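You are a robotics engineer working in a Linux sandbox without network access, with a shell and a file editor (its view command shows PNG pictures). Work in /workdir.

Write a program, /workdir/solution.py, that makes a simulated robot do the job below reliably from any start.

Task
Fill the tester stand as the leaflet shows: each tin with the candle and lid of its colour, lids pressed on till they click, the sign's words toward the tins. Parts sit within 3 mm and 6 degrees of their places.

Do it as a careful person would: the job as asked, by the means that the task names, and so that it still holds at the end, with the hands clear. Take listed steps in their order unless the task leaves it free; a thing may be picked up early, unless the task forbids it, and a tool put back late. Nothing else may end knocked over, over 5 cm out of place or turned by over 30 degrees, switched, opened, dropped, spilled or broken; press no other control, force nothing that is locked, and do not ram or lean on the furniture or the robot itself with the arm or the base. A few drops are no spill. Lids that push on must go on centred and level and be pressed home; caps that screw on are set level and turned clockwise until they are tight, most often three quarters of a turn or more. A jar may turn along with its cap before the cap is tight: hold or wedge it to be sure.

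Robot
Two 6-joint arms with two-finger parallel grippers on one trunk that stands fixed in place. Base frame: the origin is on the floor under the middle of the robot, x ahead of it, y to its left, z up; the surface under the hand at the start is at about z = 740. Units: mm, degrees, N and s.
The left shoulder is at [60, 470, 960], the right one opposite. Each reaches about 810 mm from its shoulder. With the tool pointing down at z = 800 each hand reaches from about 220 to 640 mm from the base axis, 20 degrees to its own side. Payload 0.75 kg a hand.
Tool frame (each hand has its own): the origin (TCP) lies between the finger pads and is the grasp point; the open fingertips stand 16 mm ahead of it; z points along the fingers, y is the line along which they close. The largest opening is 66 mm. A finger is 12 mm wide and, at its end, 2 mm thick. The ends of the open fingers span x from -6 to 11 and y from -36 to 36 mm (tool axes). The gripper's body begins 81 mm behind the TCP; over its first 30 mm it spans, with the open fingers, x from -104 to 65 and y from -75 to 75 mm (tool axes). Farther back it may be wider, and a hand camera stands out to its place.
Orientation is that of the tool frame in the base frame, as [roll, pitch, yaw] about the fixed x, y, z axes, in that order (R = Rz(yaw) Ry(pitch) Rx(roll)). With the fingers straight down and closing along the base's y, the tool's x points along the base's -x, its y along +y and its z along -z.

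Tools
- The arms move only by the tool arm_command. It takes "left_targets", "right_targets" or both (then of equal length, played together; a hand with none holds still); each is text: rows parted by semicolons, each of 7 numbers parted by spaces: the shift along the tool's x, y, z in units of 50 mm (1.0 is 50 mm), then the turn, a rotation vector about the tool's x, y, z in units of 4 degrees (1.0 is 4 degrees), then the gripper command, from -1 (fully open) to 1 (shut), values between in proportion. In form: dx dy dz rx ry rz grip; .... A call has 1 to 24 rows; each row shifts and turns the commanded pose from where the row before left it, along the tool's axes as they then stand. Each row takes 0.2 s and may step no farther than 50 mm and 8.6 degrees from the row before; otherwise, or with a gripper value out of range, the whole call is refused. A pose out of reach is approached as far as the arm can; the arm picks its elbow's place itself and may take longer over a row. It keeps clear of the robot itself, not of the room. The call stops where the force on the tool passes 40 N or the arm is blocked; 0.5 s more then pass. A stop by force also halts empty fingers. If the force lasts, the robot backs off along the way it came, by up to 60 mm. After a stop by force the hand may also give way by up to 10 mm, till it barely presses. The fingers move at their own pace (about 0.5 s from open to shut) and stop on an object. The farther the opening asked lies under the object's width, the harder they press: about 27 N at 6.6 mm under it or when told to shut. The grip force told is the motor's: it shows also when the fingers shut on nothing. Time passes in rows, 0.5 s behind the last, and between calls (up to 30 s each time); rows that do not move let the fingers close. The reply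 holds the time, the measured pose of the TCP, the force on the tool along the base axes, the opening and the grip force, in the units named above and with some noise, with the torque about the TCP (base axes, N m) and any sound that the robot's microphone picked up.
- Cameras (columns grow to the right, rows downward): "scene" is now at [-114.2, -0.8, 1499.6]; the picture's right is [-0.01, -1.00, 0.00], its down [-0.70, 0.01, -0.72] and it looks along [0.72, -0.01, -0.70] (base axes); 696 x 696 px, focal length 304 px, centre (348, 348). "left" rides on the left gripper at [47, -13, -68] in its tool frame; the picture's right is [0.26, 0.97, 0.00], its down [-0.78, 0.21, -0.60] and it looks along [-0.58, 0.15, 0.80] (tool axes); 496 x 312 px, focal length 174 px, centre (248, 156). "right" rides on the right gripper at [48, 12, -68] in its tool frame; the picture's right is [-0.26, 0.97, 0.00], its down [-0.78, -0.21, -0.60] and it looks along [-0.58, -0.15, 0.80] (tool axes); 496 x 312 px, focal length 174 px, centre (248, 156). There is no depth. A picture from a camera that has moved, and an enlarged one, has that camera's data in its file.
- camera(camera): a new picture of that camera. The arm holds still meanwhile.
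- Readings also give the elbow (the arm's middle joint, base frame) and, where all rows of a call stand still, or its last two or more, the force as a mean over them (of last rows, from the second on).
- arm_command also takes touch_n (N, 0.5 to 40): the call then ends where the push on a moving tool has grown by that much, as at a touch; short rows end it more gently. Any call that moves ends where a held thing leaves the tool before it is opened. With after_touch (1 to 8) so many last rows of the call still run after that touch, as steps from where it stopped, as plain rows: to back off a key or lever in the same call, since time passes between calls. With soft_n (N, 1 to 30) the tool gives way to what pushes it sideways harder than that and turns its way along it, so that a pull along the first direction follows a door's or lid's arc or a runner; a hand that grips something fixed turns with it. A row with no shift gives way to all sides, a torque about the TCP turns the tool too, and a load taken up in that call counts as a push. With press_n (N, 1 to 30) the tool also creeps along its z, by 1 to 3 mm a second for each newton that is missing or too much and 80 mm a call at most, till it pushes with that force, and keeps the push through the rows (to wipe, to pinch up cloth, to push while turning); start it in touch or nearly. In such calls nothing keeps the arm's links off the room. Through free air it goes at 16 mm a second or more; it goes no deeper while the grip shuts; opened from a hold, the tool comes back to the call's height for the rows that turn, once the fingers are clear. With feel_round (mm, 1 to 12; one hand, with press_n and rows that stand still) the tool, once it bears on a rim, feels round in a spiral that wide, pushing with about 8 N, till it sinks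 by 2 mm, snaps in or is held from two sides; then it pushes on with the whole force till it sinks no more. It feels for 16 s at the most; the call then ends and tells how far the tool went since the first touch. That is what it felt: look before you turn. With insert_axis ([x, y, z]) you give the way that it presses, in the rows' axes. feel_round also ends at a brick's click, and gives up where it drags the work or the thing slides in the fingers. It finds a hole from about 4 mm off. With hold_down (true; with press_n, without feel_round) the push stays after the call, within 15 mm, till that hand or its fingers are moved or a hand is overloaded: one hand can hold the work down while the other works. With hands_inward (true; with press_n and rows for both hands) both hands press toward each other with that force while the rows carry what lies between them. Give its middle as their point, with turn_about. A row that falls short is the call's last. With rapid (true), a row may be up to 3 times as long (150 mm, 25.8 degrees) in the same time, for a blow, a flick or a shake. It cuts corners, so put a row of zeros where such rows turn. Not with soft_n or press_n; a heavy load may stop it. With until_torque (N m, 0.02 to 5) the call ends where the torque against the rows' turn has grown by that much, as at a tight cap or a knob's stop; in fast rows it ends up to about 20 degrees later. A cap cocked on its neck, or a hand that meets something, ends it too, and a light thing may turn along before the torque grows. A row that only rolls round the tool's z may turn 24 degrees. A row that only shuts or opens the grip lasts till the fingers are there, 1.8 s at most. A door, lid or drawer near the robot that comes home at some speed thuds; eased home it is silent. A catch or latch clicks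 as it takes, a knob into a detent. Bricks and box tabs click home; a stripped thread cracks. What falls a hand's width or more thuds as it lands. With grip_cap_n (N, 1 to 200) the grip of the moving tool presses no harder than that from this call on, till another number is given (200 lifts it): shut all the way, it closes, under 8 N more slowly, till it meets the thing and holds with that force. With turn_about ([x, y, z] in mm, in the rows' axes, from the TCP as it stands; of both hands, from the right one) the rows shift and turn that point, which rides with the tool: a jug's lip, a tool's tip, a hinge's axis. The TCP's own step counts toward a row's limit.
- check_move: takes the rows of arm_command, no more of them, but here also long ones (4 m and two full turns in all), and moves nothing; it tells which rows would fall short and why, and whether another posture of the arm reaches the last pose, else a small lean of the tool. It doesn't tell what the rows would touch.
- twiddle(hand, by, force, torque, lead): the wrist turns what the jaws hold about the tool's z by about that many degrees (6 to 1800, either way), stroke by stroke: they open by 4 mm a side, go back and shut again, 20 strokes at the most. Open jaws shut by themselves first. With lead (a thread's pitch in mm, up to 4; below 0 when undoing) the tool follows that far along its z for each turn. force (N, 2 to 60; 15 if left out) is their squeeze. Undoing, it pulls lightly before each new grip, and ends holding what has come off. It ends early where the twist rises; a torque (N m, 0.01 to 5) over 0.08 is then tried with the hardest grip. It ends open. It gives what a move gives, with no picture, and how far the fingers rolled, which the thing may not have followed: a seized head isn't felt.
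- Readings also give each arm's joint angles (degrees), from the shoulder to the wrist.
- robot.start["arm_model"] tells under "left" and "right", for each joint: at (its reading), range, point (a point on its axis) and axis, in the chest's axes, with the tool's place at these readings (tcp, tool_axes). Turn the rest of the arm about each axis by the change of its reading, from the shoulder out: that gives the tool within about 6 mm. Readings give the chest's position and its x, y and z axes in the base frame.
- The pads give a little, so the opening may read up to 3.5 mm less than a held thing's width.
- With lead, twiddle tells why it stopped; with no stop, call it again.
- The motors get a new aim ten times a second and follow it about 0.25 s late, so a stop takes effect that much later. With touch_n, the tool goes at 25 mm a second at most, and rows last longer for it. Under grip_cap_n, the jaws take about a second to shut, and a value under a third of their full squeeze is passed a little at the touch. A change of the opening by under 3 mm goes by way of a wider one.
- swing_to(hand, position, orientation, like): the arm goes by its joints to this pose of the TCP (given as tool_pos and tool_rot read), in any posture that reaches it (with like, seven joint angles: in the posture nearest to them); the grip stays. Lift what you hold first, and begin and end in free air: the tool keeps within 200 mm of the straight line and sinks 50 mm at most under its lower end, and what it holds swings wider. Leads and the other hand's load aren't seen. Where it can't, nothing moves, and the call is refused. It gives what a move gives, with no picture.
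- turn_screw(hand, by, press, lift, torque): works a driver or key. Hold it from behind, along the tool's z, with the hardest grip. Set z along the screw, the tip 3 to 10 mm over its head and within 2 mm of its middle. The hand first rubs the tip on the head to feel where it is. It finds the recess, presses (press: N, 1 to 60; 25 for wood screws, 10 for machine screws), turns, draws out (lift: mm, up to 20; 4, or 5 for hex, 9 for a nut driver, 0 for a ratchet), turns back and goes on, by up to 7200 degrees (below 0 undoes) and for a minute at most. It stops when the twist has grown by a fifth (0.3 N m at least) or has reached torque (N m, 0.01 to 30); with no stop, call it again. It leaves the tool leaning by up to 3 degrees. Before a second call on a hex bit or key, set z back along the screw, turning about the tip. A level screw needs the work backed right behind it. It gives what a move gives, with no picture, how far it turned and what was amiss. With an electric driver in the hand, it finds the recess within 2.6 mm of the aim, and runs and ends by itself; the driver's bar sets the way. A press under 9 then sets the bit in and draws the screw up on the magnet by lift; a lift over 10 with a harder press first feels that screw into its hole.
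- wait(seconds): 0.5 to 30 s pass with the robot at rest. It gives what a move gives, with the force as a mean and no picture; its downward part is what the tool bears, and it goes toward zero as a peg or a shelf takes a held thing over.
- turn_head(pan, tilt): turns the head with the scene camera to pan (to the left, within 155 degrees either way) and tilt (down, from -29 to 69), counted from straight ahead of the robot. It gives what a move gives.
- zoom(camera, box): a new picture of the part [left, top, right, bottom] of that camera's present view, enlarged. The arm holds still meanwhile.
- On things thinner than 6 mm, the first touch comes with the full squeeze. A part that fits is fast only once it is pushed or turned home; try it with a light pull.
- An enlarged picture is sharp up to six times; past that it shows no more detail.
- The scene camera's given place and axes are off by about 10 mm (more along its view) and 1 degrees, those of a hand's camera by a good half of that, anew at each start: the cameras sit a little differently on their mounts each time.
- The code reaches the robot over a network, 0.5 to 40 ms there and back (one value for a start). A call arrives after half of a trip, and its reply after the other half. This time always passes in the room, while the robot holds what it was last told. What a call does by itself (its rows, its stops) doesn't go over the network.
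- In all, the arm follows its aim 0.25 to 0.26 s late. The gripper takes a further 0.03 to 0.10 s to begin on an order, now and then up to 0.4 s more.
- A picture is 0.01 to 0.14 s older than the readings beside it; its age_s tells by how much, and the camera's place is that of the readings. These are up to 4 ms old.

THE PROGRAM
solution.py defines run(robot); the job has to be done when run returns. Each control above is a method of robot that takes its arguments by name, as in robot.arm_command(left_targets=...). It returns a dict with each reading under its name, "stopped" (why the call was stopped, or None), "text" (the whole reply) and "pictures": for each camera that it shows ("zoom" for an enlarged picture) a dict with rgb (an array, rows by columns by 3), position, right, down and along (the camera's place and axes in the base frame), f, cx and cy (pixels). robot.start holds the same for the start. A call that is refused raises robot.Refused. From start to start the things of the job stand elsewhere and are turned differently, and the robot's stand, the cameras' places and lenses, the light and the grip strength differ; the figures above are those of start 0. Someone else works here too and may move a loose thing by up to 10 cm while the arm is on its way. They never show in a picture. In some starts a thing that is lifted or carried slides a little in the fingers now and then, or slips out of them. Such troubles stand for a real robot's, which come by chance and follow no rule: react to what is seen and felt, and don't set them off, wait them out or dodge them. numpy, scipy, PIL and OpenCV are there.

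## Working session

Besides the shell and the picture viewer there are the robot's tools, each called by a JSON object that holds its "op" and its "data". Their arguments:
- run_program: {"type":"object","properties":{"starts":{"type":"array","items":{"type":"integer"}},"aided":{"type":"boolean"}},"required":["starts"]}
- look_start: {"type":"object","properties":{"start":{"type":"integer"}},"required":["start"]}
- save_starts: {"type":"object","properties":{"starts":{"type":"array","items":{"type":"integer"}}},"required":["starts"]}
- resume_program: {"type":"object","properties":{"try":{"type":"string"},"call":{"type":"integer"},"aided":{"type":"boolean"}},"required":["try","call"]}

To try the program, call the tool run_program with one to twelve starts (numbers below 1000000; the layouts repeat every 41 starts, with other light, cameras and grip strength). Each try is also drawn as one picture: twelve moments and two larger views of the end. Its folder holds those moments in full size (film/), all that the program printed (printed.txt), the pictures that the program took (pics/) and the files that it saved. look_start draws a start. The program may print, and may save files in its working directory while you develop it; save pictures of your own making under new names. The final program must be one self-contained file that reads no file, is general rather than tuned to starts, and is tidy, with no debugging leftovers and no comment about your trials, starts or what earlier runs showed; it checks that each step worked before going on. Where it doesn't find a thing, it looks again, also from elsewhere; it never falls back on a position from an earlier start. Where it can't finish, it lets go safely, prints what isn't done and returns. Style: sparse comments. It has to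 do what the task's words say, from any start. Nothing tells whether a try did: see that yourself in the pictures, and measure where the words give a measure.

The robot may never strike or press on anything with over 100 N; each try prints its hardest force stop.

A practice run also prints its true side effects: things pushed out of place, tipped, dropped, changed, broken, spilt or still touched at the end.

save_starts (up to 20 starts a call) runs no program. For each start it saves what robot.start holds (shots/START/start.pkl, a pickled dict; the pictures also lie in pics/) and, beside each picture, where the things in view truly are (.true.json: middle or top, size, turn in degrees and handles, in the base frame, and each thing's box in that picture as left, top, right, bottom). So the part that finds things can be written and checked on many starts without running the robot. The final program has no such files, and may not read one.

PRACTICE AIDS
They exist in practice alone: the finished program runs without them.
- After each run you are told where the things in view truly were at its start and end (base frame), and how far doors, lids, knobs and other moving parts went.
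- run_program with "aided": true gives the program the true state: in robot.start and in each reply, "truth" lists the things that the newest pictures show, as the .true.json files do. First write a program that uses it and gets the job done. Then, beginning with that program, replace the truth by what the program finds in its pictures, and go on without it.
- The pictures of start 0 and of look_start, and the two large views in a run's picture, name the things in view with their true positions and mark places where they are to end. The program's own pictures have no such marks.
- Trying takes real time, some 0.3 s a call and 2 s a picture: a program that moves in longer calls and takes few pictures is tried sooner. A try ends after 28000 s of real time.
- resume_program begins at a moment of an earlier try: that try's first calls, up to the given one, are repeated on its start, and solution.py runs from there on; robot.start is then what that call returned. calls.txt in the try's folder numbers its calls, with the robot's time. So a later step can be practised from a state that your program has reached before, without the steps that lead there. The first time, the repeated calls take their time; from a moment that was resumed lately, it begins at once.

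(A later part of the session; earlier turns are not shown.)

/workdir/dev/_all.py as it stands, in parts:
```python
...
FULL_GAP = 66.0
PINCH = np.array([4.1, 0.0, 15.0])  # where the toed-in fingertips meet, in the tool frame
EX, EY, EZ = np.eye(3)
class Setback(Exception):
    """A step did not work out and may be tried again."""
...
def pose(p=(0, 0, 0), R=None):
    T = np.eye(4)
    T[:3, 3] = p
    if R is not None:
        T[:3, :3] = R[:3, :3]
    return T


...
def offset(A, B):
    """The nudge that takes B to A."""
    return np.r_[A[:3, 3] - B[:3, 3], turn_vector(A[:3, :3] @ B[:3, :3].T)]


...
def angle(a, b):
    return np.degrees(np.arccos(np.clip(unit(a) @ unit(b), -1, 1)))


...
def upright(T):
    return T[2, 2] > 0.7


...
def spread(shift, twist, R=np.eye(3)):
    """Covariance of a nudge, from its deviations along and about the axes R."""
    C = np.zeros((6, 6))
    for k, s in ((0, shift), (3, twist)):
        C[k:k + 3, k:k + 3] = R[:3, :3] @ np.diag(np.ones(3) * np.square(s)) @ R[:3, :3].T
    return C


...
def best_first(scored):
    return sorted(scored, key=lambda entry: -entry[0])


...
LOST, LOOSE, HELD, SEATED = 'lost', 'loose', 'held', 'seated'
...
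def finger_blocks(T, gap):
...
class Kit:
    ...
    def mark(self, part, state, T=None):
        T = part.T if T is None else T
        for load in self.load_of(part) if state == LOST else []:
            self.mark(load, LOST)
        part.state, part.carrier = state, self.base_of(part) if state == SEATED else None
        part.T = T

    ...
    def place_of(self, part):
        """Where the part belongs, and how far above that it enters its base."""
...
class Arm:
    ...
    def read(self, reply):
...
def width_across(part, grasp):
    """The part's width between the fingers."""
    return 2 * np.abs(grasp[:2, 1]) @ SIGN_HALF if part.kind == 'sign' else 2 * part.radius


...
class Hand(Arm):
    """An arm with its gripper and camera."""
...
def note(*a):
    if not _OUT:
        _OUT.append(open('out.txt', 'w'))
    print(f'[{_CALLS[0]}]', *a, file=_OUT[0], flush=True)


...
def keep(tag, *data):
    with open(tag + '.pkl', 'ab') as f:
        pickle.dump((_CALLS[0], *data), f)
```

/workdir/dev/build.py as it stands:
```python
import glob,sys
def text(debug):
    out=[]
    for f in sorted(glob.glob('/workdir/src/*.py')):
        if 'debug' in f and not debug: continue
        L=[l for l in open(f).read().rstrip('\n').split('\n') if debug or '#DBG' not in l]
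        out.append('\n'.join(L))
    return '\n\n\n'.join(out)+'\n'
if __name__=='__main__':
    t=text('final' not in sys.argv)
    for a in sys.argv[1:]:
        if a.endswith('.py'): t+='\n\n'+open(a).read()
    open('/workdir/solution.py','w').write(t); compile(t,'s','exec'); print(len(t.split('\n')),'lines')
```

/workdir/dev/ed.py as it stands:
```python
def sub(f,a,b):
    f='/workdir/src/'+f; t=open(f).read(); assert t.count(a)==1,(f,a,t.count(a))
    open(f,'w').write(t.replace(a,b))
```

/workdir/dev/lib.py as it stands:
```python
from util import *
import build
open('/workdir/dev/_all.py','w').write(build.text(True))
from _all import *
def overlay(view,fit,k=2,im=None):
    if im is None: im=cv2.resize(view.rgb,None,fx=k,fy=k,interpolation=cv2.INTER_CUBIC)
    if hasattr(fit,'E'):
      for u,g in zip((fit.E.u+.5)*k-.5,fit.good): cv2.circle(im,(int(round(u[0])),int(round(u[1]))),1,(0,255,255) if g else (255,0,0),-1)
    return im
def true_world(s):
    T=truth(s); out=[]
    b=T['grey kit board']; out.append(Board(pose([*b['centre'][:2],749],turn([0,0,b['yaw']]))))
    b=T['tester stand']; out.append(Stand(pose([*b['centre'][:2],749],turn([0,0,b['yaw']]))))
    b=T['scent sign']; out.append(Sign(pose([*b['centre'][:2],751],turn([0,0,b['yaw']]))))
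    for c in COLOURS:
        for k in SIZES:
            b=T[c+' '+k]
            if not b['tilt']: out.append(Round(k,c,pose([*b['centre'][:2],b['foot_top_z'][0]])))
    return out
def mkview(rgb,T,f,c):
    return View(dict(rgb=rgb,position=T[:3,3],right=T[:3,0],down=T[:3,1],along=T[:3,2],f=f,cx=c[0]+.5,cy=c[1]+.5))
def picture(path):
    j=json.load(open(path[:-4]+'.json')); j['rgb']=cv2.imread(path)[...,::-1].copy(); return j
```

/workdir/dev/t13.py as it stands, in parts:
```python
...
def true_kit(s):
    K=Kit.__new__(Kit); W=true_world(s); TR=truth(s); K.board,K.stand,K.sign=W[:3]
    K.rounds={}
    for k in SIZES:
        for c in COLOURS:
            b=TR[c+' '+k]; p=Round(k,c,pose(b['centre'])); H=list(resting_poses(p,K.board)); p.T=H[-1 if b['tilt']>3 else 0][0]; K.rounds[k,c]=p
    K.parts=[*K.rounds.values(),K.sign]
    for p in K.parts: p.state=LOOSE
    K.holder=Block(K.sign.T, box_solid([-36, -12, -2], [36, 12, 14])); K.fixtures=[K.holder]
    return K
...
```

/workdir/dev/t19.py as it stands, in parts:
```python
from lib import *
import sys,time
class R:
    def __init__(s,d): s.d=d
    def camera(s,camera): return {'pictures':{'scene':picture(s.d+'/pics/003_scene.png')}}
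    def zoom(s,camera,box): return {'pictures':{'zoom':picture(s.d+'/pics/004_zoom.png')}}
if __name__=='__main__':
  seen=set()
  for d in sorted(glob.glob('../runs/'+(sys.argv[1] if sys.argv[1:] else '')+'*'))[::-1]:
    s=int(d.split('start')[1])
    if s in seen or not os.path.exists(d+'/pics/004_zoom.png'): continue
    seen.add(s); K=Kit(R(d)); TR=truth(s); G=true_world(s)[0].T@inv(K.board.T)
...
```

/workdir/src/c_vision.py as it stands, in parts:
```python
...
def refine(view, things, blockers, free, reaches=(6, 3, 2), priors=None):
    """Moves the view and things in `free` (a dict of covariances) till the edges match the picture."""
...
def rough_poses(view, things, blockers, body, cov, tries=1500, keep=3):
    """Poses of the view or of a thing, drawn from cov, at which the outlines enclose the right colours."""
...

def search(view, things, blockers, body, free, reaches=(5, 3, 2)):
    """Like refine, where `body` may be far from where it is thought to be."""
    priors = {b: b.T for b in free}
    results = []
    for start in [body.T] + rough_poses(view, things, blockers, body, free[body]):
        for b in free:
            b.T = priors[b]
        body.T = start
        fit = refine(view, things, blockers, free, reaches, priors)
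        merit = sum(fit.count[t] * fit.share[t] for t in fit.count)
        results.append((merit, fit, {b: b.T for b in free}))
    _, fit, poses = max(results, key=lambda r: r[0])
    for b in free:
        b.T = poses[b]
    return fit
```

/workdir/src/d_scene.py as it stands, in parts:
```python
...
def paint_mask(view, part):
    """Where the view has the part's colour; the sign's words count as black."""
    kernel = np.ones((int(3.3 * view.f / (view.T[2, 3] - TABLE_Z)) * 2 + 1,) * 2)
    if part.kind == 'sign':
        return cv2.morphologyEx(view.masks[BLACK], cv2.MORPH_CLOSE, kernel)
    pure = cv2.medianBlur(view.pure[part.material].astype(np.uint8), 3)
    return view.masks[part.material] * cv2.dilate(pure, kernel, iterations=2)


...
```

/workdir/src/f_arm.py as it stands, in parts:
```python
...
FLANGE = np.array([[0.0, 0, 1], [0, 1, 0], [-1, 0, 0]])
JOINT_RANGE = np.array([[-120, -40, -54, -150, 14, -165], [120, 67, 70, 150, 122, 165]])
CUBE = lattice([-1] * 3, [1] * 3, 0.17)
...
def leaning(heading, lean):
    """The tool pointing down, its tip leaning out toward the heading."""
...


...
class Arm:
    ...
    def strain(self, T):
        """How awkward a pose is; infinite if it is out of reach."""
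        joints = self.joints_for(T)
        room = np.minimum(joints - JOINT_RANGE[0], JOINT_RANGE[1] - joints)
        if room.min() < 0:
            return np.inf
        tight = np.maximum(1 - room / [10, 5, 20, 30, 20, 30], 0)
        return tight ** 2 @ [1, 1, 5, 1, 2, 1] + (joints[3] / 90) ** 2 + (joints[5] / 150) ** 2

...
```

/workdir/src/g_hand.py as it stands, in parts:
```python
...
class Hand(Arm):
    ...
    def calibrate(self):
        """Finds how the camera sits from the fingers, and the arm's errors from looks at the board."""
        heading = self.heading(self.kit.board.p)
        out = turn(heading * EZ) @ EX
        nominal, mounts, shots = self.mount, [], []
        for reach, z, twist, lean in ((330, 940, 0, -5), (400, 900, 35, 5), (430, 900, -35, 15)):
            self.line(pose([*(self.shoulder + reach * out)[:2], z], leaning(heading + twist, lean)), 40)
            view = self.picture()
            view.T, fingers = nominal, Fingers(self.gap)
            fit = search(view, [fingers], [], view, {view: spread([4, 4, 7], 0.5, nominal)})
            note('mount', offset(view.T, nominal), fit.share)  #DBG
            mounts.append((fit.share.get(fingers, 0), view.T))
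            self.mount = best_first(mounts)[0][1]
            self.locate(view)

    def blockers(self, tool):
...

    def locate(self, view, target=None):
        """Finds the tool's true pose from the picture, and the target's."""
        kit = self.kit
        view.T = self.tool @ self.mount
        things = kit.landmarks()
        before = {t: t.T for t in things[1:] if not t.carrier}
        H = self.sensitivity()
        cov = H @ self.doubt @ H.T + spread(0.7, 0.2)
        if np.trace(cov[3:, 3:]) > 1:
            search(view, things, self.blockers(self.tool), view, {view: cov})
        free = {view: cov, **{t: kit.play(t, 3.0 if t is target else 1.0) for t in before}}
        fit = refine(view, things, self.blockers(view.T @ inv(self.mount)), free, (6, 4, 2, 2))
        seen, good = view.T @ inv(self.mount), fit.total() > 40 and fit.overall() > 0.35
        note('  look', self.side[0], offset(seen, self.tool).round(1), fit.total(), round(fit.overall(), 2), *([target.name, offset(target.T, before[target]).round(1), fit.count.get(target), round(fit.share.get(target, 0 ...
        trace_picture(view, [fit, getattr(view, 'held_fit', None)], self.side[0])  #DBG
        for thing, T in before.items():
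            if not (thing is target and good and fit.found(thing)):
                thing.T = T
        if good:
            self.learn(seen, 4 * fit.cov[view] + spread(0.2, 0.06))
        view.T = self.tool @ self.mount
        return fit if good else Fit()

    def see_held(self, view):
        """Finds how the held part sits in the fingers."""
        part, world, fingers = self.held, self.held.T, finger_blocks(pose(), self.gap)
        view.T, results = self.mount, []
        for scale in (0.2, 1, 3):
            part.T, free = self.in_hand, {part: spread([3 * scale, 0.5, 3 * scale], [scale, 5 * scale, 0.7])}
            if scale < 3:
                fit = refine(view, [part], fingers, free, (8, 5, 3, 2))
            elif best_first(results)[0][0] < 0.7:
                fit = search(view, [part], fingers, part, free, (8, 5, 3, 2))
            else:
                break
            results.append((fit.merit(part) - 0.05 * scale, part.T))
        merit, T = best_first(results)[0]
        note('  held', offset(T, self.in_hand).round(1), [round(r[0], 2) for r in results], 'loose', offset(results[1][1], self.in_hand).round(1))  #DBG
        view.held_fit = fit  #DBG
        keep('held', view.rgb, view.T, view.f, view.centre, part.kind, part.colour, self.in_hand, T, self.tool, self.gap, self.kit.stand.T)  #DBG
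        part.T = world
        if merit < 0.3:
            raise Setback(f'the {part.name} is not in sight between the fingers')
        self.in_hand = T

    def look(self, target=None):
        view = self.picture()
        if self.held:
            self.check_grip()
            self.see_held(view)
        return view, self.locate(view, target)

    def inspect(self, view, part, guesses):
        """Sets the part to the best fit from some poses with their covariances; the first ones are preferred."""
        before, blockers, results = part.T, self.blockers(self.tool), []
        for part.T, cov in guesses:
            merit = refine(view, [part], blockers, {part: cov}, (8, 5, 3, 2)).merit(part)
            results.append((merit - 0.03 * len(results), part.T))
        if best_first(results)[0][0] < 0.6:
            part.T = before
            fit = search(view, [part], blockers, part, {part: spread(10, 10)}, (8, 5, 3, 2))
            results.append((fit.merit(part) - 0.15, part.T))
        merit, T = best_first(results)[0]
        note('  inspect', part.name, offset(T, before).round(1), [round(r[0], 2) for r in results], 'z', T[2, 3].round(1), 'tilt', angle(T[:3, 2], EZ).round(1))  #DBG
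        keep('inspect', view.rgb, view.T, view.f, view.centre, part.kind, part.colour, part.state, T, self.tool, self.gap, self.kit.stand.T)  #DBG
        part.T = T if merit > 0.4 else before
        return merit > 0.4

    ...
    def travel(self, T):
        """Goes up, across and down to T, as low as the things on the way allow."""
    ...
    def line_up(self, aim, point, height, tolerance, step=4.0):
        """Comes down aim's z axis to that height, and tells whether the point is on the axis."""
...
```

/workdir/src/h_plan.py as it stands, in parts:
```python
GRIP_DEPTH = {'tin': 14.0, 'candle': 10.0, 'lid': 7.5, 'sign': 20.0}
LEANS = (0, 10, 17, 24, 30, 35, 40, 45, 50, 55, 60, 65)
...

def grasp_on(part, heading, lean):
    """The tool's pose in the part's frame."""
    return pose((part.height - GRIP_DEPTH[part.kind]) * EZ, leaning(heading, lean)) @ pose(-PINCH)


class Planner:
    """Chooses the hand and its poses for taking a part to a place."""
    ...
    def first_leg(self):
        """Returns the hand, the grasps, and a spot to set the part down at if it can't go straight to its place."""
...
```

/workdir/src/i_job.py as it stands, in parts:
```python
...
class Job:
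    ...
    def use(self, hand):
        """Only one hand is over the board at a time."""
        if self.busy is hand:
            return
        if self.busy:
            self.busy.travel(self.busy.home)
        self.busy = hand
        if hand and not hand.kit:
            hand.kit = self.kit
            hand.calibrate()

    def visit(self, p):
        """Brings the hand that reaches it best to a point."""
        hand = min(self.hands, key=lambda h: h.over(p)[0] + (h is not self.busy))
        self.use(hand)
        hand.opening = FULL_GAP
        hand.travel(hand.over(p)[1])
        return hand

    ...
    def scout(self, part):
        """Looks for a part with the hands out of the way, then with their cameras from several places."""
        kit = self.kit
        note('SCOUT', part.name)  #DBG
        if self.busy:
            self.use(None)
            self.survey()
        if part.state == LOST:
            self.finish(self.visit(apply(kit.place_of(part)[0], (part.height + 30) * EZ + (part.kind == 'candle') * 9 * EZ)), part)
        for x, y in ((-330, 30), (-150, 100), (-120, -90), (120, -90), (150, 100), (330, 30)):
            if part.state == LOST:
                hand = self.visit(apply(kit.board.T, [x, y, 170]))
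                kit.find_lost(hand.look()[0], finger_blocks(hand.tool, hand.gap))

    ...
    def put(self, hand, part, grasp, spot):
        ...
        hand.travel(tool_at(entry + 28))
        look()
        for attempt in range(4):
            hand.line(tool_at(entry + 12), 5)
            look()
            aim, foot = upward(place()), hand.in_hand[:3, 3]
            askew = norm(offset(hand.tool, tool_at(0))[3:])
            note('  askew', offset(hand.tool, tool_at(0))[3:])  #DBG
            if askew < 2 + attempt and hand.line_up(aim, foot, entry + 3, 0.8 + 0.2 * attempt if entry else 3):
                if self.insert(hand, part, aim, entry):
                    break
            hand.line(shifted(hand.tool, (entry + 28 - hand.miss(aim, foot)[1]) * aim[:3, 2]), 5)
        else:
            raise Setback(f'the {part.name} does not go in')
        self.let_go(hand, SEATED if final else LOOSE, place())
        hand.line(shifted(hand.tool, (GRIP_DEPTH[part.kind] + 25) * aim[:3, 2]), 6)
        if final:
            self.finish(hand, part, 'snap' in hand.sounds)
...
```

View /workdir/dev/m.png

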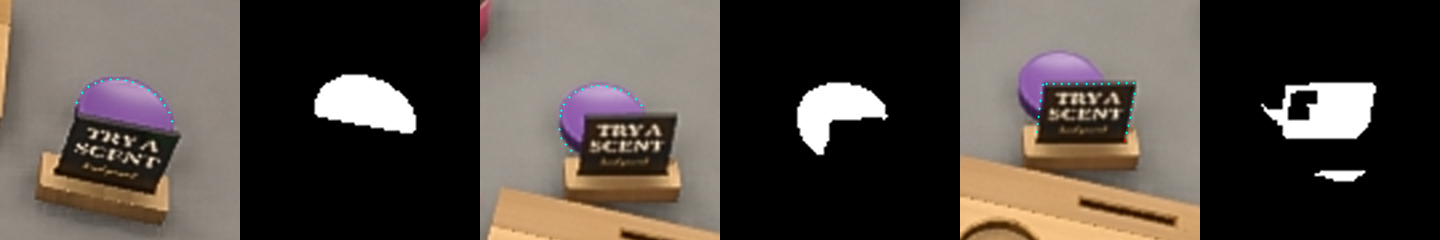

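```bash
cd /workdir/dev; python3 - <<'E'
from ed import sub
sub('d_scene.py','cv2.MORPH_CLOSE, kernel)','cv2.MORPH_CLOSE, kernel, iterations=2)')
sub('f_arm.py','[-120, -40, -54,','[-120, -40, -59,')
sub('f_arm.py','room / [10, 5, 20, 30, 20, 30], 0)','room / [10, 5, 25, 30, 20, 30], 0)')
sub('f_arm.py','tight ** 2 @ [1, 1, 5, 1, 2, 1]','tight ** 2 @ [1, 1, 7, 1, 2, 1]')
sub('h_plan.py','''def grasp_on(part, heading, lean):
    """The tool's pose in the part's frame."""
    return pose((part.height - GRIP_DEPTH[part.kind]) * EZ, leaning(heading, lean)) @ pose(-PINCH)
''','''def grasp_on(part, heading, lean):
    """The tool's pose in the part's frame. The sign's faces are pinched on the side that the hand comes from."""
    aside = -lean / 4 * np.cos(np.radians(heading)) * (part.kind == 'sign')
    return pose([aside, 0, part.height - GRIP_DEPTH[part.kind]], leaning(heading, lean)) @ pose(-PINCH)
''')
sub('h_plan.py',"'sign': 20.0}","'sign': 17.0}")
E
sed -i 's/resting_poses(p,K.board)/resting_poses(p,K.board,[])/' t13.py
cat > t21.py <<'E'
from t13 import *
H=[Hand(R,'left'),Hand(R,'right')]
for s in map(int,sys.argv[1:]) if sys.argv[1:] else range(31):
    K=true_kit(s); t0=time.time()
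    for p in K.parts[:-1]: K.mark(p,SEATED,K.place_of(p)[0])
    p=K.sign; goal,entry=K.place_of(p); o=''
    try:
        for i in range(3):
            P=Planner(K,H,p); h,a,b,place=P.first_leg(); place=goal if place is None else place; p.T=place
            o+=h.side[0].upper()+'%d'%round(angle(a[:3,2],-EZ))+('w' if width_across(p,a)>20 else '')+('(%.0f)'%P.total if i==0 else '')+('' if upright(place) else '_')
            if place is goal: break
    except Setback: o='FAIL'
    print(s,o,end='; ')
E
python3 t21.py
```

```text
0 R40(4); 1 R24(1); 2 L45(4); 3 R55(8); 4 L35(2); 5 R35(3); 6 R35(2); 7 L35(2); 8 R24w(3); 9 L24(4); 10 R55(10); 11 R10(1); 12 R10(1); 13 R24(1); 14 R24(1); 15 L40(3); 16 L40(3); 17 R24(1); 18 R17(1); 19 R35(3); 20 R10(9)R40; 21 R24(2); 22 L30(2); 23 R10(0); 24 L55(12); 25 R10(0); 26 R35(3); 27 R24w(3); 28 R24(1); 29 R50w(9); 30 R24w(3); 
```

```bash
cd /workdir/dev; python3 - <<'E'
from ed import sub
t=open('../src/g_hand.py').read()
a=t.index('    def see_held'); b=t.index('    def look(')
t=t[:a]+'''    def see_held(self, view):
        """Finds how the held part sits in the fingers; a poor fit is no reason to think that it has slid."""
        part, world, fingers = self.held, self.held.T, finger_blocks(pose(), self.gap)
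        view.T, part.T = self.mount, self.in_hand
        results = [(refine(view, [part], fingers, {part: spread(0.001, 0.001)}, (2,)).merit(part), self.in_hand)]
        for scale, method in ((0.2, refine), (1, refine), (3, search)):
            if method is refine or best_first(results)[0][0] < 0.7:
                part.T, free = self.in_hand, {part: spread([3 * scale, 0.5, 3 * scale], [scale, 5 * scale, 0.7])}
                merit = method(view, [part], fingers, free, (8, 5, 3, 2)).merit(part)
                results.append((merit - 0.05 * scale + (0.06 if merit > 0.75 else -0.1), part.T))
        merit, T = best_first(results)[0]
        note('  held', offset(T, self.in_hand).round(1), [round(r[0], 2) for r in results])  #DBG
        part.T = T; view.held_fit = refine(view, [part], fingers, {part: spread(0.001, 0.001)}, (2,))  #DBG
        keep('held', view.rgb, view.T, view.f, view.centre, part.kind, part.colour, self.in_hand, T, self.tool, self.gap, self.kit.stand.T)  #DBG
        part.T = world
        if merit < 0.25:
            raise Setback(f'the {part.name} is not in sight between the fingers')
        self.in_hand = T

'''+t[b:]
open('../src/g_hand.py','w').write(t)
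sub('c_vision.py','''def search(view, things, blockers, body, free, reaches=(5, 3, 2)):
    """Like refine, where `body` may be far from where it is thought to be."""
    priors = {b: b.T for b in free}
    results = []
    for start in [body.T] + rough_poses(view, things, blockers, body, free[body]):
        for b in free:
            b.T = priors[b]
        body.T = start
        fit = refine(view, things, blockers, free, reaches, priors)
        merit = sum(fit.count[t] * fit.share[t] for t in fit.count)
        results.append((merit, fit, {b: b.T for b in free}))
    _, fit, poses = max(results, key=lambda r: r[0])
    for b in free:
        b.T = poses[b]
    return fit''','''def search(view, things, blockers, free, reaches=(5, 3, 2)):
    """Like refine, for one body that may be far from where it is thought to be."""
    body, = free
    priors, results = {body: body.T}, []
    for body.T in [body.T] + rough_poses(view, things, blockers, body, free[body]):
        fit = refine(view, things, blockers, free, reaches, priors)
        results.append((sum(fit.count[t] * fit.share[t] for t in fit.count), fit, body.T))
    _, fit, body.T = best_first(results)[0]
    return fit''')
sub('g_hand.py','search(view, [fingers], [], view, {','search(view, [fingers], [], {')
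sub('g_hand.py','self.blockers(self.tool), view, {view: cov})','self.blockers(self.tool), {view: cov})')
sub('g_hand.py','blockers, part, {part: spread(10, 10)}','blockers, {part: spread(10, 10)}')
sub('i_job.py','''            if askew < 2 + attempt and hand.line_up(aim, foot, entry + 3, 0.8 + 0.2 * attempt if entry else 3):
''','''            if not entry or askew < 2 + attempt and hand.line_up(aim, foot, entry + 3, 0.8 + 0.2 * attempt):
''')
sub('i_job.py','''        if self.busy:
            self.busy.travel(self.busy.home)''','''        if self.busy:
            self.busy.opening = FULL_GAP
            self.busy.travel(self.busy.home)''')
sub('i_job.py','''            hand.opening = FULL_GAP
            self.use(None)''','''            self.use(None)''')
E
python3 build.py; python3 t19.py 008
```

```text
1730 lines
008_start7 0.73/1 0.72/1 0.73/1 0.88/3 0.96/4 0.85/4 0.83/1 0.73/1 0.93/1 0.49/1 yaw 0
008_start28 0.66/1 0.71/3 0.81/2 0.86/3 0.91/3 0.87/4 0.85/1 0.87/1 0.92/1 0.49/274 yaw -2
008_start23 0.62/2 0.82/3 0.67/2 0.91/4 0.90/4 0.89/3 0.86/1 0.32/2 0.84/1 0.40/2 yaw 1
008_start16 0.76/4 0.85/5 0.88/3 0.81/4 0.93/4 0.83/3 0.84/2 0.78/2 0.89/1 0.54/1 yaw 0
008_start13 0.80/1 0.79/1 0.82/1 0.86/4 0.88/3 0.84/3 0.79/1 0.73/1 0.86/2 0.48/0 yaw 0
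008_start11 0.78/2 0.89/1 0.88/2 0.91/4 0.89/3 0.94/3 0.98/1 0.95/1 0.96/1 0.51/0 yaw 0
```

{"op": "run_program", "data": {"starts": [24,9,10,11,16,23,28,29], "aided": true}}

```text
start 24: the program ran to its end; ended at 333 s after 304 calls; force stops 0; side effects: none; picture: runs/026_start24/film.png
truly, at the start (base frame, mm): tester stand middle [540.0, 30.0, 761.0], turned -90.0 degrees; pink tester tin middle [340.0, 200.0, 758.0], turned -5.0 degrees; pink tester candle middle [448.0, 210.0, 764.0], turned 63.0 degrees; purple tester tin middle [606.0, 357.0, 763.0], turned -24.0 degrees; purple tester candle middle [406.0, 71.0, 764.0], turned 5.0 degrees; green tester tin middle [510.0, 410.0, 758.0], turned 159.0 degrees; green tester candle middle [624.0, 203.0, 764.0], turned -43.0 degrees; scent sign middle [465.0, -138.0, 786.0], turned -90.0 degrees; pink tester lid middle [423.0, -44.0, 755.0], turned -179.0 degrees; purple tester lid middle [479.0, -224.0, 755.0], turned 101.0 degrees; green tester lid middle [611.0, -244.0, 755.0], turned -164.0 degrees; grey kit board middle [515.0, 30.0, 752.0], turned -90.0 degrees
truly, at the end (base frame, mm): tester stand middle [539.0, 31.0, 761.0], turned -90.0 degrees; pink tester tin middle [526.0, 99.0, 779.0], turned 46.0 degrees; purple tester tin middle [526.0, 31.0, 779.0], turned -103.0 degrees; green tester tin middle [526.0, -37.0, 779.0], turned 28.0 degrees; scent sign middle [575.0, 32.0, 794.0], turned -89.0 degrees; pink tester lid middle [526.0, 99.0, 793.0], turned -163.0 degrees; purple tester lid middle [526.0, 31.0, 793.0], turned 35.0 degrees; green tester lid middle [526.0, -37.0, 793.0], turned -144.0 degrees; brown shipping carton left bottom flap middle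 [390.0, -660.0, 749.0], turned to 0.0 degrees (shut 90.0, open 0.0); brown shipping carton front bottom flap middle [386.0, -695.0, 742.0], turned to 0.0 degrees (shut 90.0, open 0.0); brown shipping carton left wall middle [480.0, -660.0, 749.0], turned to 2.0 degrees (shut 90.0, open 0.0); brown shipping carton back bottom flap middle [386.0, -865.0, 752.0], turned to 0.0 degrees (shut 90.0, open 0.0); brown shipping carton left top flap middle [570.0, -660.0, 749.0], turned to 0.0 degrees (shut 90.0, open 0.0); purple t-shirt middle [565.0, 702.0, 773.0], its own corners (two of the hem, then the upper outer ends) [[539.0, 658.0, 775.0], [530.0, 681.0, 741.0], [572.0, 742.0, 741.0], [590.0, 585.0, 751.0]], the middle of its top edge [628.0, 695.0, 742.0], 18% lying open; brown shipping carton front top flap middle [574.0, -695.0, 742.0], turned to 0.0 degrees (shut 90.0, open 0.0); brown shipping carton back wall middle [480.0, -865.0, 752.0], turned to 178.0 degrees (shut 90.0, open 0.0)
truly, parts that move: brown shipping carton left bottom flap turns from 90 (shut) to 0 (open) degrees: 0 at the start, 0 to 0 on the way, 0 at the end; brown shipping carton front bottom flap turns from 90 (shut) to 0 (open) degrees: 0 at the start, 0 to 0 on the way, 0 at the end; brown shipping carton left wall turns from 90 (shut) to 0 (open) degrees: 2 at the start, 2 to 2 on the way, 2 at the end; brown shipping carton back bottom flap turns from 90 (shut) to 0 (open) degrees: 0 at the start, 0 to 0 on the way, 0 at the end; brown shipping carton left top flap turns from 90 (shut) to 0 (open) degrees: 0 at the start, 0 to 0 on the way, 0 at the end; brown shipping carton front top flap turns from 90 (shut) to 0 (open) degrees: 0 at the start, 0 to 0 on the way, 0 at the end;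 brown shipping carton back wall turns from 90 (shut) to 0 (open) degrees: 178 at the start, 178 to 178 on the way, 178 at the end
not done: []

start 9: the program ran to its end; ended at 356 s after 314 calls; force stops 0; side effects: none; picture: runs/026_start9/film.png
truly, at the start (base frame, mm): tester stand middle [418.0, 84.0, 761.0], turned 88.0 degrees; pink tester tin middle [608.0, 12.0, 764.0], turned 1.0 degrees; pink tester candle middle [334.0, 329.0, 762.0], turned -169.0 degrees; purple tester tin middle [560.0, 141.0, 767.0], turned -167.0 degrees; purple tester candle middle [541.0, 421.0, 760.0], turned -32.0 degrees; green tester tin middle [482.0, 309.0, 767.0], turned 53.0 degrees; green tester candle middle [576.0, 298.0, 764.0], turned -3.0 degrees; scent sign middle [413.0, -74.0, 786.0], turned -91.0 degrees; pink tester lid middle [553.0, -294.0, 746.0], turned 5.0 degrees; purple tester lid middle [527.0, -129.0, 755.0], turned -78.0 degrees; green tester lid middle [386.0, -162.0, 755.0], turned -37.0 degrees; grey kit board middle [467.0, 93.0, 752.0], turned -91.0 degrees; tester stand leaflet middle [758.0, 8.0, 873.0], turned -88.0 degrees
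truly, at the end (base frame, mm): tester stand middle [416.0, 82.0, 761.0], turned 88.0 degrees; pink tester tin middle [428.0, 15.0, 779.0], turned -94.0 degrees; purple tester tin middle [430.0, 82.0, 779.0], turned -179.0 degrees; green tester tin middle [432.0, 150.0, 779.0], turned 34.0 degrees; scent sign middle [380.0, 84.0, 794.0], turned 89.0 degrees; pink tester lid middle [428.0, 15.0, 793.0], turned 78.0 degrees; purple tester lid middle [430.0, 82.0, 793.0], turned -82.0 degrees; green tester lid middle [432.0, 150.0, 793.0], turned -117.0 degrees; brown shipping carton left bottom flap middle [340.0, -660.0, 749.0], turned to 0.0 degrees (shut 90.0, open 0.0); brown shipping carton front bottom flap middle [336.0, -695.0, 742.0], turned to 0.0 degrees (shut 90.0, open 0.0); brown shipping carton left wall middle [430.0, -660.0, 749.0], turned to 2.0 degrees (shut 90.0, open 0.0); brown shipping carton middle [430.0, -695.0, 742.0], turned -90.0 degrees; purple t-shirt middle [515.0, 702.0, 773.0], its own corners (two of the hem, then the upper outer ends) [[489.0, 658.0, 775.0], [480.0, 681.0, 741.0], [522.0, 742.0, 741.0], [539.0, 585.0, 751.0]], the middle of its top edge [578.0, 696.0, 742.0], 18% lying open; brown shipping carton left top flap middle [520.0, -660.0, 749.0], turned to 0.0 degrees (shut 90.0, open 0.0); brown shipping carton front top flap middle [524.0, -695.0, 742.0], turned to 0.0 degrees (shut 90.0, open 0.0); brown shipping carton back bottom flap middle [337.0, -865.0, 752.0], turned to 0.0 degrees (shut 90.0, open 0.0)
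truly, parts that move: brown shipping carton left bottom flap turns from 90 (shut) to 0 (open) degrees: 0 at the start, 0 to 0 on the way, 0 at the end; brown shipping carton front bottom flap turns from 90 (shut) to 0 (open) degrees: 0 at the start, 0 to 0 on the way, 0 at the end; brown shipping carton left wall turns from 90 (shut) to 0 (open) degrees: 2 at the start, 2 to 2 on the way, 2 at the end; brown shipping carton left top flap turns from 90 (shut) to 0 (open) degrees: 0 at the start, 0 to 0 on the way, 0 at the end; brown shipping carton front top flap turns from 90 (shut) to 0 (open) degrees: 0 at the start, 0 to 0 on the way, 0 at the end; brown shipping carton back bottom flap turns from 90 (shut) to 0 (open) degrees: 0 at the start, 0 to 0 on the way, 0 at the end
not done: []

start 10: the program ran to its end; ended at 382 s after 322 calls; force stops 0; side effects: none; picture: runs/026_start10/film.png
truly, at the start (base frame, mm): tester stand middle [537.0, 2.0, 761.0], turned -90.0 degrees; pink tester tin middle [506.0, 298.0, 767.0], turned 5.0 degrees; pink tester candle middle [398.0, 145.0, 764.0], turned -72.0 degrees; purple tester tin middle [578.0, 328.0, 764.0], turned -12.0 degrees; purple tester candle middle [481.0, 152.0, 764.0], turned -105.0 degrees; green tester tin middle [721.0, 254.0, 758.0], turned -110.0 degrees; green tester candle middle [398.0, 242.0, 764.0], turned -169.0 degrees; scent sign middle [463.0, -166.0, 786.0], turned -90.0 degrees; pink tester lid middle [442.0, 9.0, 755.0], turned 3.0 degrees; purple tester lid middle [377.0, -86.0, 754.0], turned -147.0 degrees; green tester lid middle [561.0, -314.0, 754.0], turned 75.0 degrees; grey kit board middle [512.0, 2.0, 752.0], turned -90.0 degrees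; purple t-shirt middle [565.0, 652.0, 773.0], its own corners (two of the hem, then the upper outer ends) [[539.0, 608.0, 775.0], [530.0, 631.0, 741.0], [572.0, 692.0, 741.0], [590.0, 535.0, 751.0]], the middle of its top edge [628.0, 645.0, 742.0], 18% lying open
truly, at the end (base frame, mm): tester stand middle [535.0, 3.0, 761.0], turned -90.0 degrees; pink tester tin middle [521.0, 71.0, 779.0], turned -31.0 degrees; purple tester tin middle [521.0, 3.0, 779.0], turned -102.0 degrees; green tester tin middle [520.0, -65.0, 779.0], turned -162.0 degrees; green tester candle middle [520.0, -64.0, 779.0], turned 176.0 degrees; scent sign middle [571.0, 3.0, 794.0], turned -91.0 degrees; pink tester lid middle [521.0, 71.0, 793.0], turned 13.0 degrees; purple tester lid middle [521.0, 3.0, 793.0], turned -158.0 degrees; green tester lid middle [520.0, -65.0, 793.0], turned 159.0 degrees; brown shipping carton left bottom flap middle [390.0, -710.0, 749.0], turned to 0.0 degrees (shut 90.0, open 0.0); brown shipping carton front bottom flap middle [386.0, -745.0, 742.0], turned to 0.0 degrees (shut 90.0, open 0.0); brown shipping carton left wall middle [480.0, -710.0, 749.0], turned to 2.0 degrees (shut 90.0, open 0.0); brown shipping carton middle [480.0, -745.0, 742.0], turned -90.0 degrees; purple t-shirt middle [565.0, 652.0, 773.0], its own corners (two of the hem, then the upper outer ends) [[539.0, 608.0, 775.0], [530.0, 631.0, 741.0], [572.0, 692.0, 741.0], [590.0, 535.0, 751.0]], the middle of its top edge [628.0, 645.0, 742.0], 18% lying open; brown shipping carton left top flap middle [570.0, -710.0, 749.0], turned to 0.0 degrees (shut 90.0, open 0.0); brown shipping carton front top flap middle [574.0, -745.0, 742.0], turned to 0.0 degrees (shut 90.0,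 open 0.0)
truly, parts that move: brown shipping carton left bottom flap turns from 90 (shut) to 0 (open) degrees: 0 at the start, 0 to 0 on the way, 0 at the end; brown shipping carton front bottom flap turns from 90 (shut) to 0 (open) degrees: 0 at the start, 0 to 0 on the way, 0 at the end; brown shipping carton left wall turns from 90 (shut) to 0 (open) degrees: 2 at the start, 2 to 2 on the way, 2 at the end; brown shipping carton left top flap turns from 90 (shut) to 0 (open) degrees: 0 at the start, 0 to 0 on the way, 0 at the end; brown shipping carton front top flap turns from 90 (shut) to 0 (open) degrees: 0 at the start, 0 to 0 on the way, 0 at the end
not done: []

start 11: the program ran to its end; ended at 334 s after 305 calls; force stops 0; side effects: none; picture: runs/026_start11/film.png
truly, at the start (base frame, mm): tester stand middle [417.0, -55.0, 760.0], turned -3.0 degrees; pink tester tin middle [602.0, 2.0, 767.0], turned -102.0 degrees; pink tester candle middle [469.0, 263.0, 760.0], turned 57.0 degrees; purple tester tin middle [344.0, 241.0, 758.0], turned 160.0 degrees; purple tester candle middle [531.0, 131.0, 764.0], turned 27.0 degrees; green tester tin middle [640.0, 257.0, 763.0], turned -148.0 degrees; green tester candle middle [344.0, 66.0, 755.0], turned -33.0 degrees; scent sign middle [465.0, -238.0, 786.0], turned -90.0 degrees; pink tester lid middle [504.0, -480.0, 746.0], turned -144.0 degrees; purple tester lid middle [630.0, -221.0, 755.0], turned 72.0 degrees; green tester lid middle [632.0, -127.0, 755.0], turned -2.0 degrees; grey kit board middle [515.0, -70.0, 752.0], turned -90.0 degrees
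truly, at the end (base frame, mm): tester stand middle [418.0, -54.0, 760.0], turned -3.0 degrees; pink tester tin middle [349.0, -65.0, 776.0], turned -159.0 degrees; pink tester candle middle [348.0, -64.0, 777.0], turned -51.0 degrees; purple tester tin middle [417.0, -68.0, 778.0], turned 82.0 degrees; purple tester candle middle [416.0, -68.0, 778.0], turned -7.0 degrees; green tester tin middle [485.0, -71.0, 779.0], turned 144.0 degrees; scent sign middle [419.0, -20.0, 793.0], turned -3.0 degrees; pink tester lid middle [349.0, -65.0, 791.0], turned -71.0 degrees; purple tester lid middle [416.0, -68.0, 792.0], turned 111.0 degrees; green tester lid middle [484.0, -71.0, 793.0], turned -14.0 degrees; brown shipping carton left bottom flap middle [390.0, -760.0, 749.0], turned to 0.0 degrees (shut 90.0, open 0.0); purple t-shirt middle [565.0, 602.0, 773.0], its own corners (two of the hem, then the upper outer ends) [[539.0, 558.0, 775.0], [530.0, 581.0, 741.0], [572.0, 642.0, 741.0], [590.0, 485.0, 751.0]], the middle of its top edge [628.0, 595.0, 742.0], 18% lying open; brown shipping carton front bottom flap middle [386.0, -795.0, 742.0], turned to 0.0 degrees (shut 90.0, open 0.0); brown shipping carton left wall middle [480.0, -760.0, 749.0], turned to 2.0 degrees (shut 90.0, open 0.0); brown shipping carton left top flap middle [570.0, -760.0, 749.0], turned to 0.0 degrees (shut 90.0, open 0.0); brown shipping carton front top flap middle [574.0, -795.0, 742.0], turned to 0.0 degrees (shut 90.0, open 0.0)
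truly, parts that move: brown shipping carton left bottom flap turns from 90 (shut) to 0 (open) degrees: 0 at the start, 0 to 0 on the way, 0 at the end; brown shipping carton front bottom flap turns from 90 (shut) to 0 (open) degrees: 0 at the start, 0 to 0 on the way, 0 at the end; brown shipping carton left wall turns from 90 (shut) to 0 (open) degrees: 2 at the start, 2 to 2 on the way, 2 at the end; brown shipping carton left top flap turns from 90 (shut) to 0 (open) degrees: 0 at the start, 0 to 0 on the way, 0 at the end; brown shipping carton front top flap turns from 90 (shut) to 0 (open) degrees: 0 at the start, 0 to 0 on the way, 0 at the end
not done: []

start 16: the program ran to its end; ended at 395 s after 345 calls; force stops 0; side effects: none; picture: runs/026_start16/film.png
truly, at the start (base frame, mm): tester stand middle [546.0, 60.0, 761.0], turned -81.0 degrees; pink tester tin middle [567.0, 234.0, 767.0], turned -93.0 degrees; pink tester candle middle [335.0, 131.0, 763.0], turned 95.0 degrees; purple tester tin middle [570.0, 459.0, 758.0], turned 6.0 degrees; purple tester candle middle [415.0, 162.0, 764.0], turned 10.0 degrees; green tester tin middle [408.0, 300.0, 767.0], turned -98.0 degrees; green tester candle middle [428.0, 69.0, 764.0], turned 41.0 degrees; scent sign middle [410.0, -95.0, 786.0], turned -93.0 degrees; pink tester lid middle [481.0, -178.0, 755.0], turned 60.0 degrees; purple tester lid middle [317.0, 40.0, 752.0], turned -99.0 degrees; green tester lid middle [315.0, -118.0, 752.0], turned 61.0 degrees; grey kit board middle [468.0, 70.0, 752.0], turned -93.0 degrees
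truly, at the end (base frame, mm): tester stand middle [546.0, 60.0, 761.0], turned -81.0 degrees; pink tester tin middle [521.0, 124.0, 779.0], turned -104.0 degrees; purple tester tin middle [533.0, 57.0, 779.0], turned -70.0 degrees; green tester tin middle [543.0, -10.0, 779.0], turned 146.0 degrees; scent sign middle [582.0, 65.0, 794.0], turned -81.0 degrees; pink tester lid middle [521.0, 124.0, 793.0], turned 83.0 degrees; purple tester lid middle [533.0, 57.0, 793.0], turned -33.0 degrees; green tester lid middle [543.0, -10.0, 793.0], turned -47.0 degrees; brown shipping carton left bottom flap middle [340.0, -610.0, 749.0], turned to 0.0 degrees (shut 90.0, open 0.0); brown shipping carton front bottom flap middle [336.0, -645.0, 742.0], turned to 0.0 degrees (shut 90.0, open 0.0); brown shipping carton left wall middle [430.0, -610.0, 749.0], turned to 2.0 degrees (shut 90.0, open 0.0); brown shipping carton middle [430.0, -645.0, 742.0], turned -90.0 degrees; brown shipping carton back bottom flap middle [336.0, -815.0, 752.0], turned to 0.0 degrees (shut 90.0, open 0.0); brown shipping carton left top flap middle [520.0, -610.0, 749.0], turned to 0.0 degrees (shut 90.0, open 0.0); purple t-shirt middle [515.0, 752.0, 773.0], its own corners (two of the hem, then the upper outer ends) [[489.0, 708.0, 775.0], [480.0, 731.0, 741.0], [522.0, 792.0, 741.0], [540.0, 635.0, 751.0]], the middle of its top edge [578.0, 745.0, 742.0], 18% lying open; brown shipping carton front top flap middle [524.0, -645.0, 742.0], turned to 0.0 degrees (shut 90.0, open 0.0)
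truly, parts that move: brown shipping carton left bottom flap turns from 90 (shut) to 0 (open) degrees: 0 at the start, 0 to 0 on the way, 0 at the end; brown shipping carton front bottom flap turns from 90 (shut) to 0 (open) degrees: 0 at the start, 0 to 0 on the way, 0 at the end; brown shipping carton left wall turns from 90 (shut) to 0 (open) degrees: 2 at the start, 2 to 2 on the way, 2 at the end; brown shipping carton back bottom flap turns from 90 (shut) to 0 (open) degrees: 0 at the start, 0 to 0 on the way, 0 at the end; brown shipping carton left top flap turns from 90 (shut) to 0 (open) degrees: 0 at the start, 0 to 0 on the way, 0 at the end; brown shipping carton front top flap turns from 90 (shut) to 0 (open) degrees: 0 at the start, 0 to 0 on the way, 0 at the end
not done: []

start 23: the program ran to its end; ended at 464 s after 391 calls; force stops 0; side effects: none; picture: runs/026_start23/film.png
truly, at the start (base frame, mm): tester stand middle [371.0, -150.0, 758.0], turned -105.0 degrees; pink tester tin middle [610.0, -34.0, 767.0], turned 16.0 degrees; pink tester candle middle [347.0, 272.0, 755.0], turned 125.0 degrees; purple tester tin middle [610.0, 61.0, 767.0], turned -144.0 degrees; purple tester candle middle [407.0, 354.0, 761.0], turned 76.0 degrees; green tester tin middle [609.0, 174.0, 767.0], turned 69.0 degrees; green tester candle middle [724.0, 316.0, 755.0], turned -118.0 degrees; scent sign middle [465.0, -138.0, 786.0], turned -90.0 degrees; pink tester lid middle [579.0, -269.0, 755.0], turned -152.0 degrees; purple tester lid middle [516.0, -131.0, 755.0], turned 178.0 degrees; green tester lid middle [412.0, 30.0, 755.0], turned -69.0 degrees; grey kit board middle [515.0, 30.0, 752.0], turned -90.0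 degrees
truly, at the end (base frame, mm): tester stand middle [367.0, -146.0, 758.0], turned -103.0 degrees; pink tester tin middle [367.0, -76.0, 775.0], turned -66.0 degrees; purple tester tin middle [351.0, -143.0, 774.0], turned -179.0 degrees; purple tester candle middle [350.0, -143.0, 774.0], turned -64.0 degrees; green tester tin middle [336.0, -209.0, 773.0], turned 123.0 degrees; green tester candle middle [335.0, -209.0, 773.0], turned -147.0 degrees; scent sign middle [397.0, -153.0, 795.0], turned -103.0 degrees; pink tester lid middle [365.0, -76.0, 790.0], turned -119.0 degrees; purple tester lid middle [350.0, -143.0, 788.0], turned -144.0 degrees; green tester lid middle [334.0, -209.0, 787.0], turned -9.0 degrees; brown shipping carton left bottom flap middle [390.0, -660.0, 749.0], turned to 0.0 degrees (shut 90.0, open 0.0); brown shipping carton front bottom flap middle [386.0, -695.0, 742.0], turned to 0.0 degrees (shut 90.0, open 0.0); brown shipping carton left wall middle [480.0, -660.0, 749.0], turned to 2.0 degrees (shut 90.0, open 0.0); brown shipping carton middle [480.0, -695.0, 742.0], turned -90.0 degrees; brown shipping carton left top flap middle [570.0, -660.0, 749.0], turned to 0.0 degrees (shut 90.0, open 0.0); purple t-shirt middle [565.0, 702.0, 773.0], its own corners (two of the hem, then the upper outer ends) [[539.0, 658.0, 775.0], [530.0, 681.0, 741.0], [572.0, 742.0, 741.0], [590.0, 585.0, 751.0]], the middle of its top edge [628.0, 695.0, 742.0], 18% lying open
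truly, parts that move: brown shipping carton left bottom flap turns from 90 (shut) to 0 (open) degrees: 0 at the start, 0 to 0 on the way, 0 at the end; brown shipping carton front bottom flap turns from 90 (shut) to 0 (open) degrees: 0 at the start, 0 to 0 on the way, 0 at the end; brown shipping carton left wall turns from 90 (shut) to 0 (open) degrees: 2 at the start, 2 to 2 on the way, 2 at the end; brown shipping carton left top flap turns from 90 (shut) to 0 (open) degrees: 0 at the start, 0 to 0 on the way, 0 at the end; brown shipping carton back bottom flap turns from 90 (shut) to 0 (open) degrees: 0 at the start, 0 to 0 on the way, 0 at the end
not done: ['sign']

start 28: the program ran to its end; ended at 399 s after 364 calls; force stops 0; side effects: none; picture: runs/026_start28/film.png
truly, at the start (base frame, mm): tester stand middle [523.0, -127.0, 761.0], turned -91.0 degrees; pink tester tin middle [349.0, 74.0, 763.0], turned 0.0 degrees; pink tester candle middle [601.0, 32.0, 764.0], turned -43.0 degrees; purple tester tin middle [621.0, -75.0, 767.0], turned -106.0 degrees; purple tester candle middle [592.0, 181.0, 764.0], turned -14.0 degrees; green tester tin middle [448.0, 192.0, 766.0], turned 97.0 degrees; green tester candle middle [344.0, -216.0, 760.0], turned -25.0 degrees; scent sign middle [445.0, -293.0, 786.0], turned -91.0 degrees; pink tester lid middle [521.0, -386.0, 755.0], turned 172.0 degrees; purple tester lid middle [395.0, -28.0, 755.0], turned 129.0 degrees; green tester lid middle [394.0, -354.0, 755.0], turned 74.0 degrees; grey kit board middle [498.0, -126.0, 752.0], turned -91.0 degrees
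truly, at the end (base frame, mm): tester stand middle [525.0, -125.0, 761.0], turned -92.0 degrees; pink tester tin middle [513.0, -57.0, 779.0], turned -33.0 degrees; pink tester candle middle [513.0, -56.0, 779.0], turned -53.0 degrees; purple tester tin middle [512.0, -125.0, 779.0], turned -54.0 degrees; purple tester candle middle [511.0, -125.0, 779.0], turned -53.0 degrees; green tester tin middle [510.0, -193.0, 779.0], turned 25.0 degrees; scent sign middle [562.0, -126.0, 794.0], turned -92.0 degrees; pink tester lid middle [513.0, -57.0, 793.0], turned 180.0 degrees; purple tester lid middle [512.0, -125.0, 793.0], turned 114.0 degrees; green tester lid middle [510.0, -193.0, 793.0], turned 86.0 degrees; brown shipping carton left bottom flap middle [390.0, -810.0, 749.0], turned to 0.0 degrees (shut 90.0, open 0.0); purple t-shirt middle [565.0, 552.0, 773.0], its own corners (two of the hem, then the upper outer ends) [[539.0, 508.0, 775.0], [530.0, 531.0, 741.0], [572.0, 592.0, 741.0], [590.0, 435.0, 751.0]], the middle of its top edge [628.0, 545.0, 742.0], 18% lying open; brown shipping carton front bottom flap middle [386.0, -845.0, 742.0], turned to 0.0 degrees (shut 90.0, open 0.0); brown shipping carton left wall middle [480.0, -810.0, 749.0], turned to 2.0 degrees (shut 90.0, open 0.0); brown shipping carton middle [480.0, -845.0, 742.0], turned -90.0 degrees; brown shipping carton left top flap middle [570.0, -810.0, 749.0], turned to 0.0 degrees (shut 90.0, open 0.0)
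truly, parts that move: brown shipping carton left bottom flap turns from 90 (shut) to 0 (open) degrees: 0 at the start, 0 to 0 on the way, 0 at the end; brown shipping carton front bottom flap turns from 90 (shut) to 0 (open) degrees: 0 at the start, 0 to 0 on the way, 0 at the end; brown shipping carton left wall turns from 90 (shut) to 0 (open) degrees: 2 at the start, 2 to 2 on the way, 2 at the end; brown shipping carton left top flap turns from 90 (shut) to 0 (open) degrees: 0 at the start, 0 to 0 on the way, 0 at the end
not done: []

start 29: the program ran to its end; ended at 482 s after 381 calls; force stops 0; side effects: none; picture: runs/026_start29/film.png
truly, at the start (base frame, mm): tester stand middle [481.0, 60.0, 761.0], turned -2.0 degrees; pink tester tin middle [316.0, 166.0, 763.0], turned -4.0 degrees; pink tester candle middle [383.0, 309.0, 760.0], turned 142.0 degrees; purple tester tin middle [467.0, 297.0, 766.0], turned 102.0 degrees; purple tester candle middle [485.0, 165.0, 764.0], turned 21.0 degrees; green tester tin middle [352.0, -64.0, 767.0], turned -20.0 degrees; green tester candle middle [320.0, 81.0, 761.0], turned -75.0 degrees; scent sign middle [415.0, -188.0, 786.0], turned -90.0 degrees; pink tester lid middle [420.0, -388.0, 746.0], turned 132.0 degrees; purple tester lid middle [327.0, -188.0, 753.0], turned -86.0 degrees; green tester lid middle [412.0, -278.0, 755.0], turned -145.0 degrees; grey kit board middle [465.0, -20.0, 752.0], turned -90.0 degrees; tester stand leaflet middle [729.0, -16.0, 873.0], turned -85.0 degrees
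truly, at the end (base frame, mm): tester stand middle [481.0, 60.0, 761.0], turned -1.0 degrees; pink tester tin middle [413.0, 48.0, 779.0], turned 18.0 degrees; purple tester tin middle [481.0, 46.0, 779.0], turned 12.0 degrees; green tester tin middle [549.0, 44.0, 779.0], turned 1.0 degrees; scent sign middle [483.0, 96.0, 794.0], turned -1.0 degrees; pink tester lid middle [413.0, 48.0, 793.0], turned 103.0 degrees; purple tester lid middle [481.0, 46.0, 793.0], turned -8.0 degrees; green tester lid middle [549.0, 44.0, 793.0], turned -134.0 degrees; brown shipping carton left bottom flap middle [340.0, -710.0, 749.0], turned to 0.0 degrees (shut 90.0, open 0.0); brown shipping carton front bottom flap middle [336.0, -745.0, 742.0], turned to 0.0 degrees (shut 90.0, open 0.0); brown shipping carton left wall middle [430.0, -710.0, 749.0], turned to 2.0 degrees (shut 90.0, open 0.0); purple t-shirt middle [515.0, 652.0, 773.0], its own corners (two of the hem, then the upper outer ends) [[489.0, 608.0, 775.0], [480.0, 631.0, 741.0], [522.0, 692.0, 741.0], [540.0, 535.0, 751.0]], the middle of its top edge [578.0, 645.0, 742.0], 18% lying open; brown shipping carton left top flap middle [520.0, -710.0, 749.0], turned to 0.0 degrees (shut 90.0, open 0.0); brown shipping carton front top flap middle [524.0, -745.0, 742.0], turned to 0.0 degrees (shut 90.0, open 0.0); brown shipping carton back bottom flap middle [336.0, -915.0, 752.0], turned to 0.0 degrees (shut 90.0, open 0.0); brown shipping carton back wall middle [430.0, -915.0, 752.0], turned to 178.0 degrees (shut 90.0, open 0.0)
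truly, parts that move: brown shipping carton left bottom flap turns from 90 (shut) to 0 (open) degrees: 0 at the start, 0 to 0 on the way, 0 at the end; brown shipping carton front bottom flap turns from 90 (shut) to 0 (open) degrees: 0 at the start, 0 to 0 on the way, 0 at the end; brown shipping carton left wall turns from 90 (shut) to 0 (open) degrees: 2 at the start, 2 to 2 on the way, 2 at the end; brown shipping carton left top flap turns from 90 (shut) to 0 (open) degrees: 0 at the start, 0 to 0 on the way, 0 at the end; brown shipping carton front top flap turns from 90 (shut) to 0 (open) degrees: 0 at the start, 0 to 0 on the way, 0 at the end; brown shipping carton back bottom flap turns from 90 (shut) to 0 (open) degrees: 0 at the start, 0 to 0 on the way, 0 at the end; brown shipping carton back wall turns from 90 (shut) to 0 (open) degrees: 178 at the start, 178 to 178 on the way, 178 at the end
the fingers did not close on the pink candle
the pink candle is no longer where it was
the pink candle is no longer where it was
the pink candle is no longer where it was
the pink candle is no longer where it was
not done: ['sign']
```

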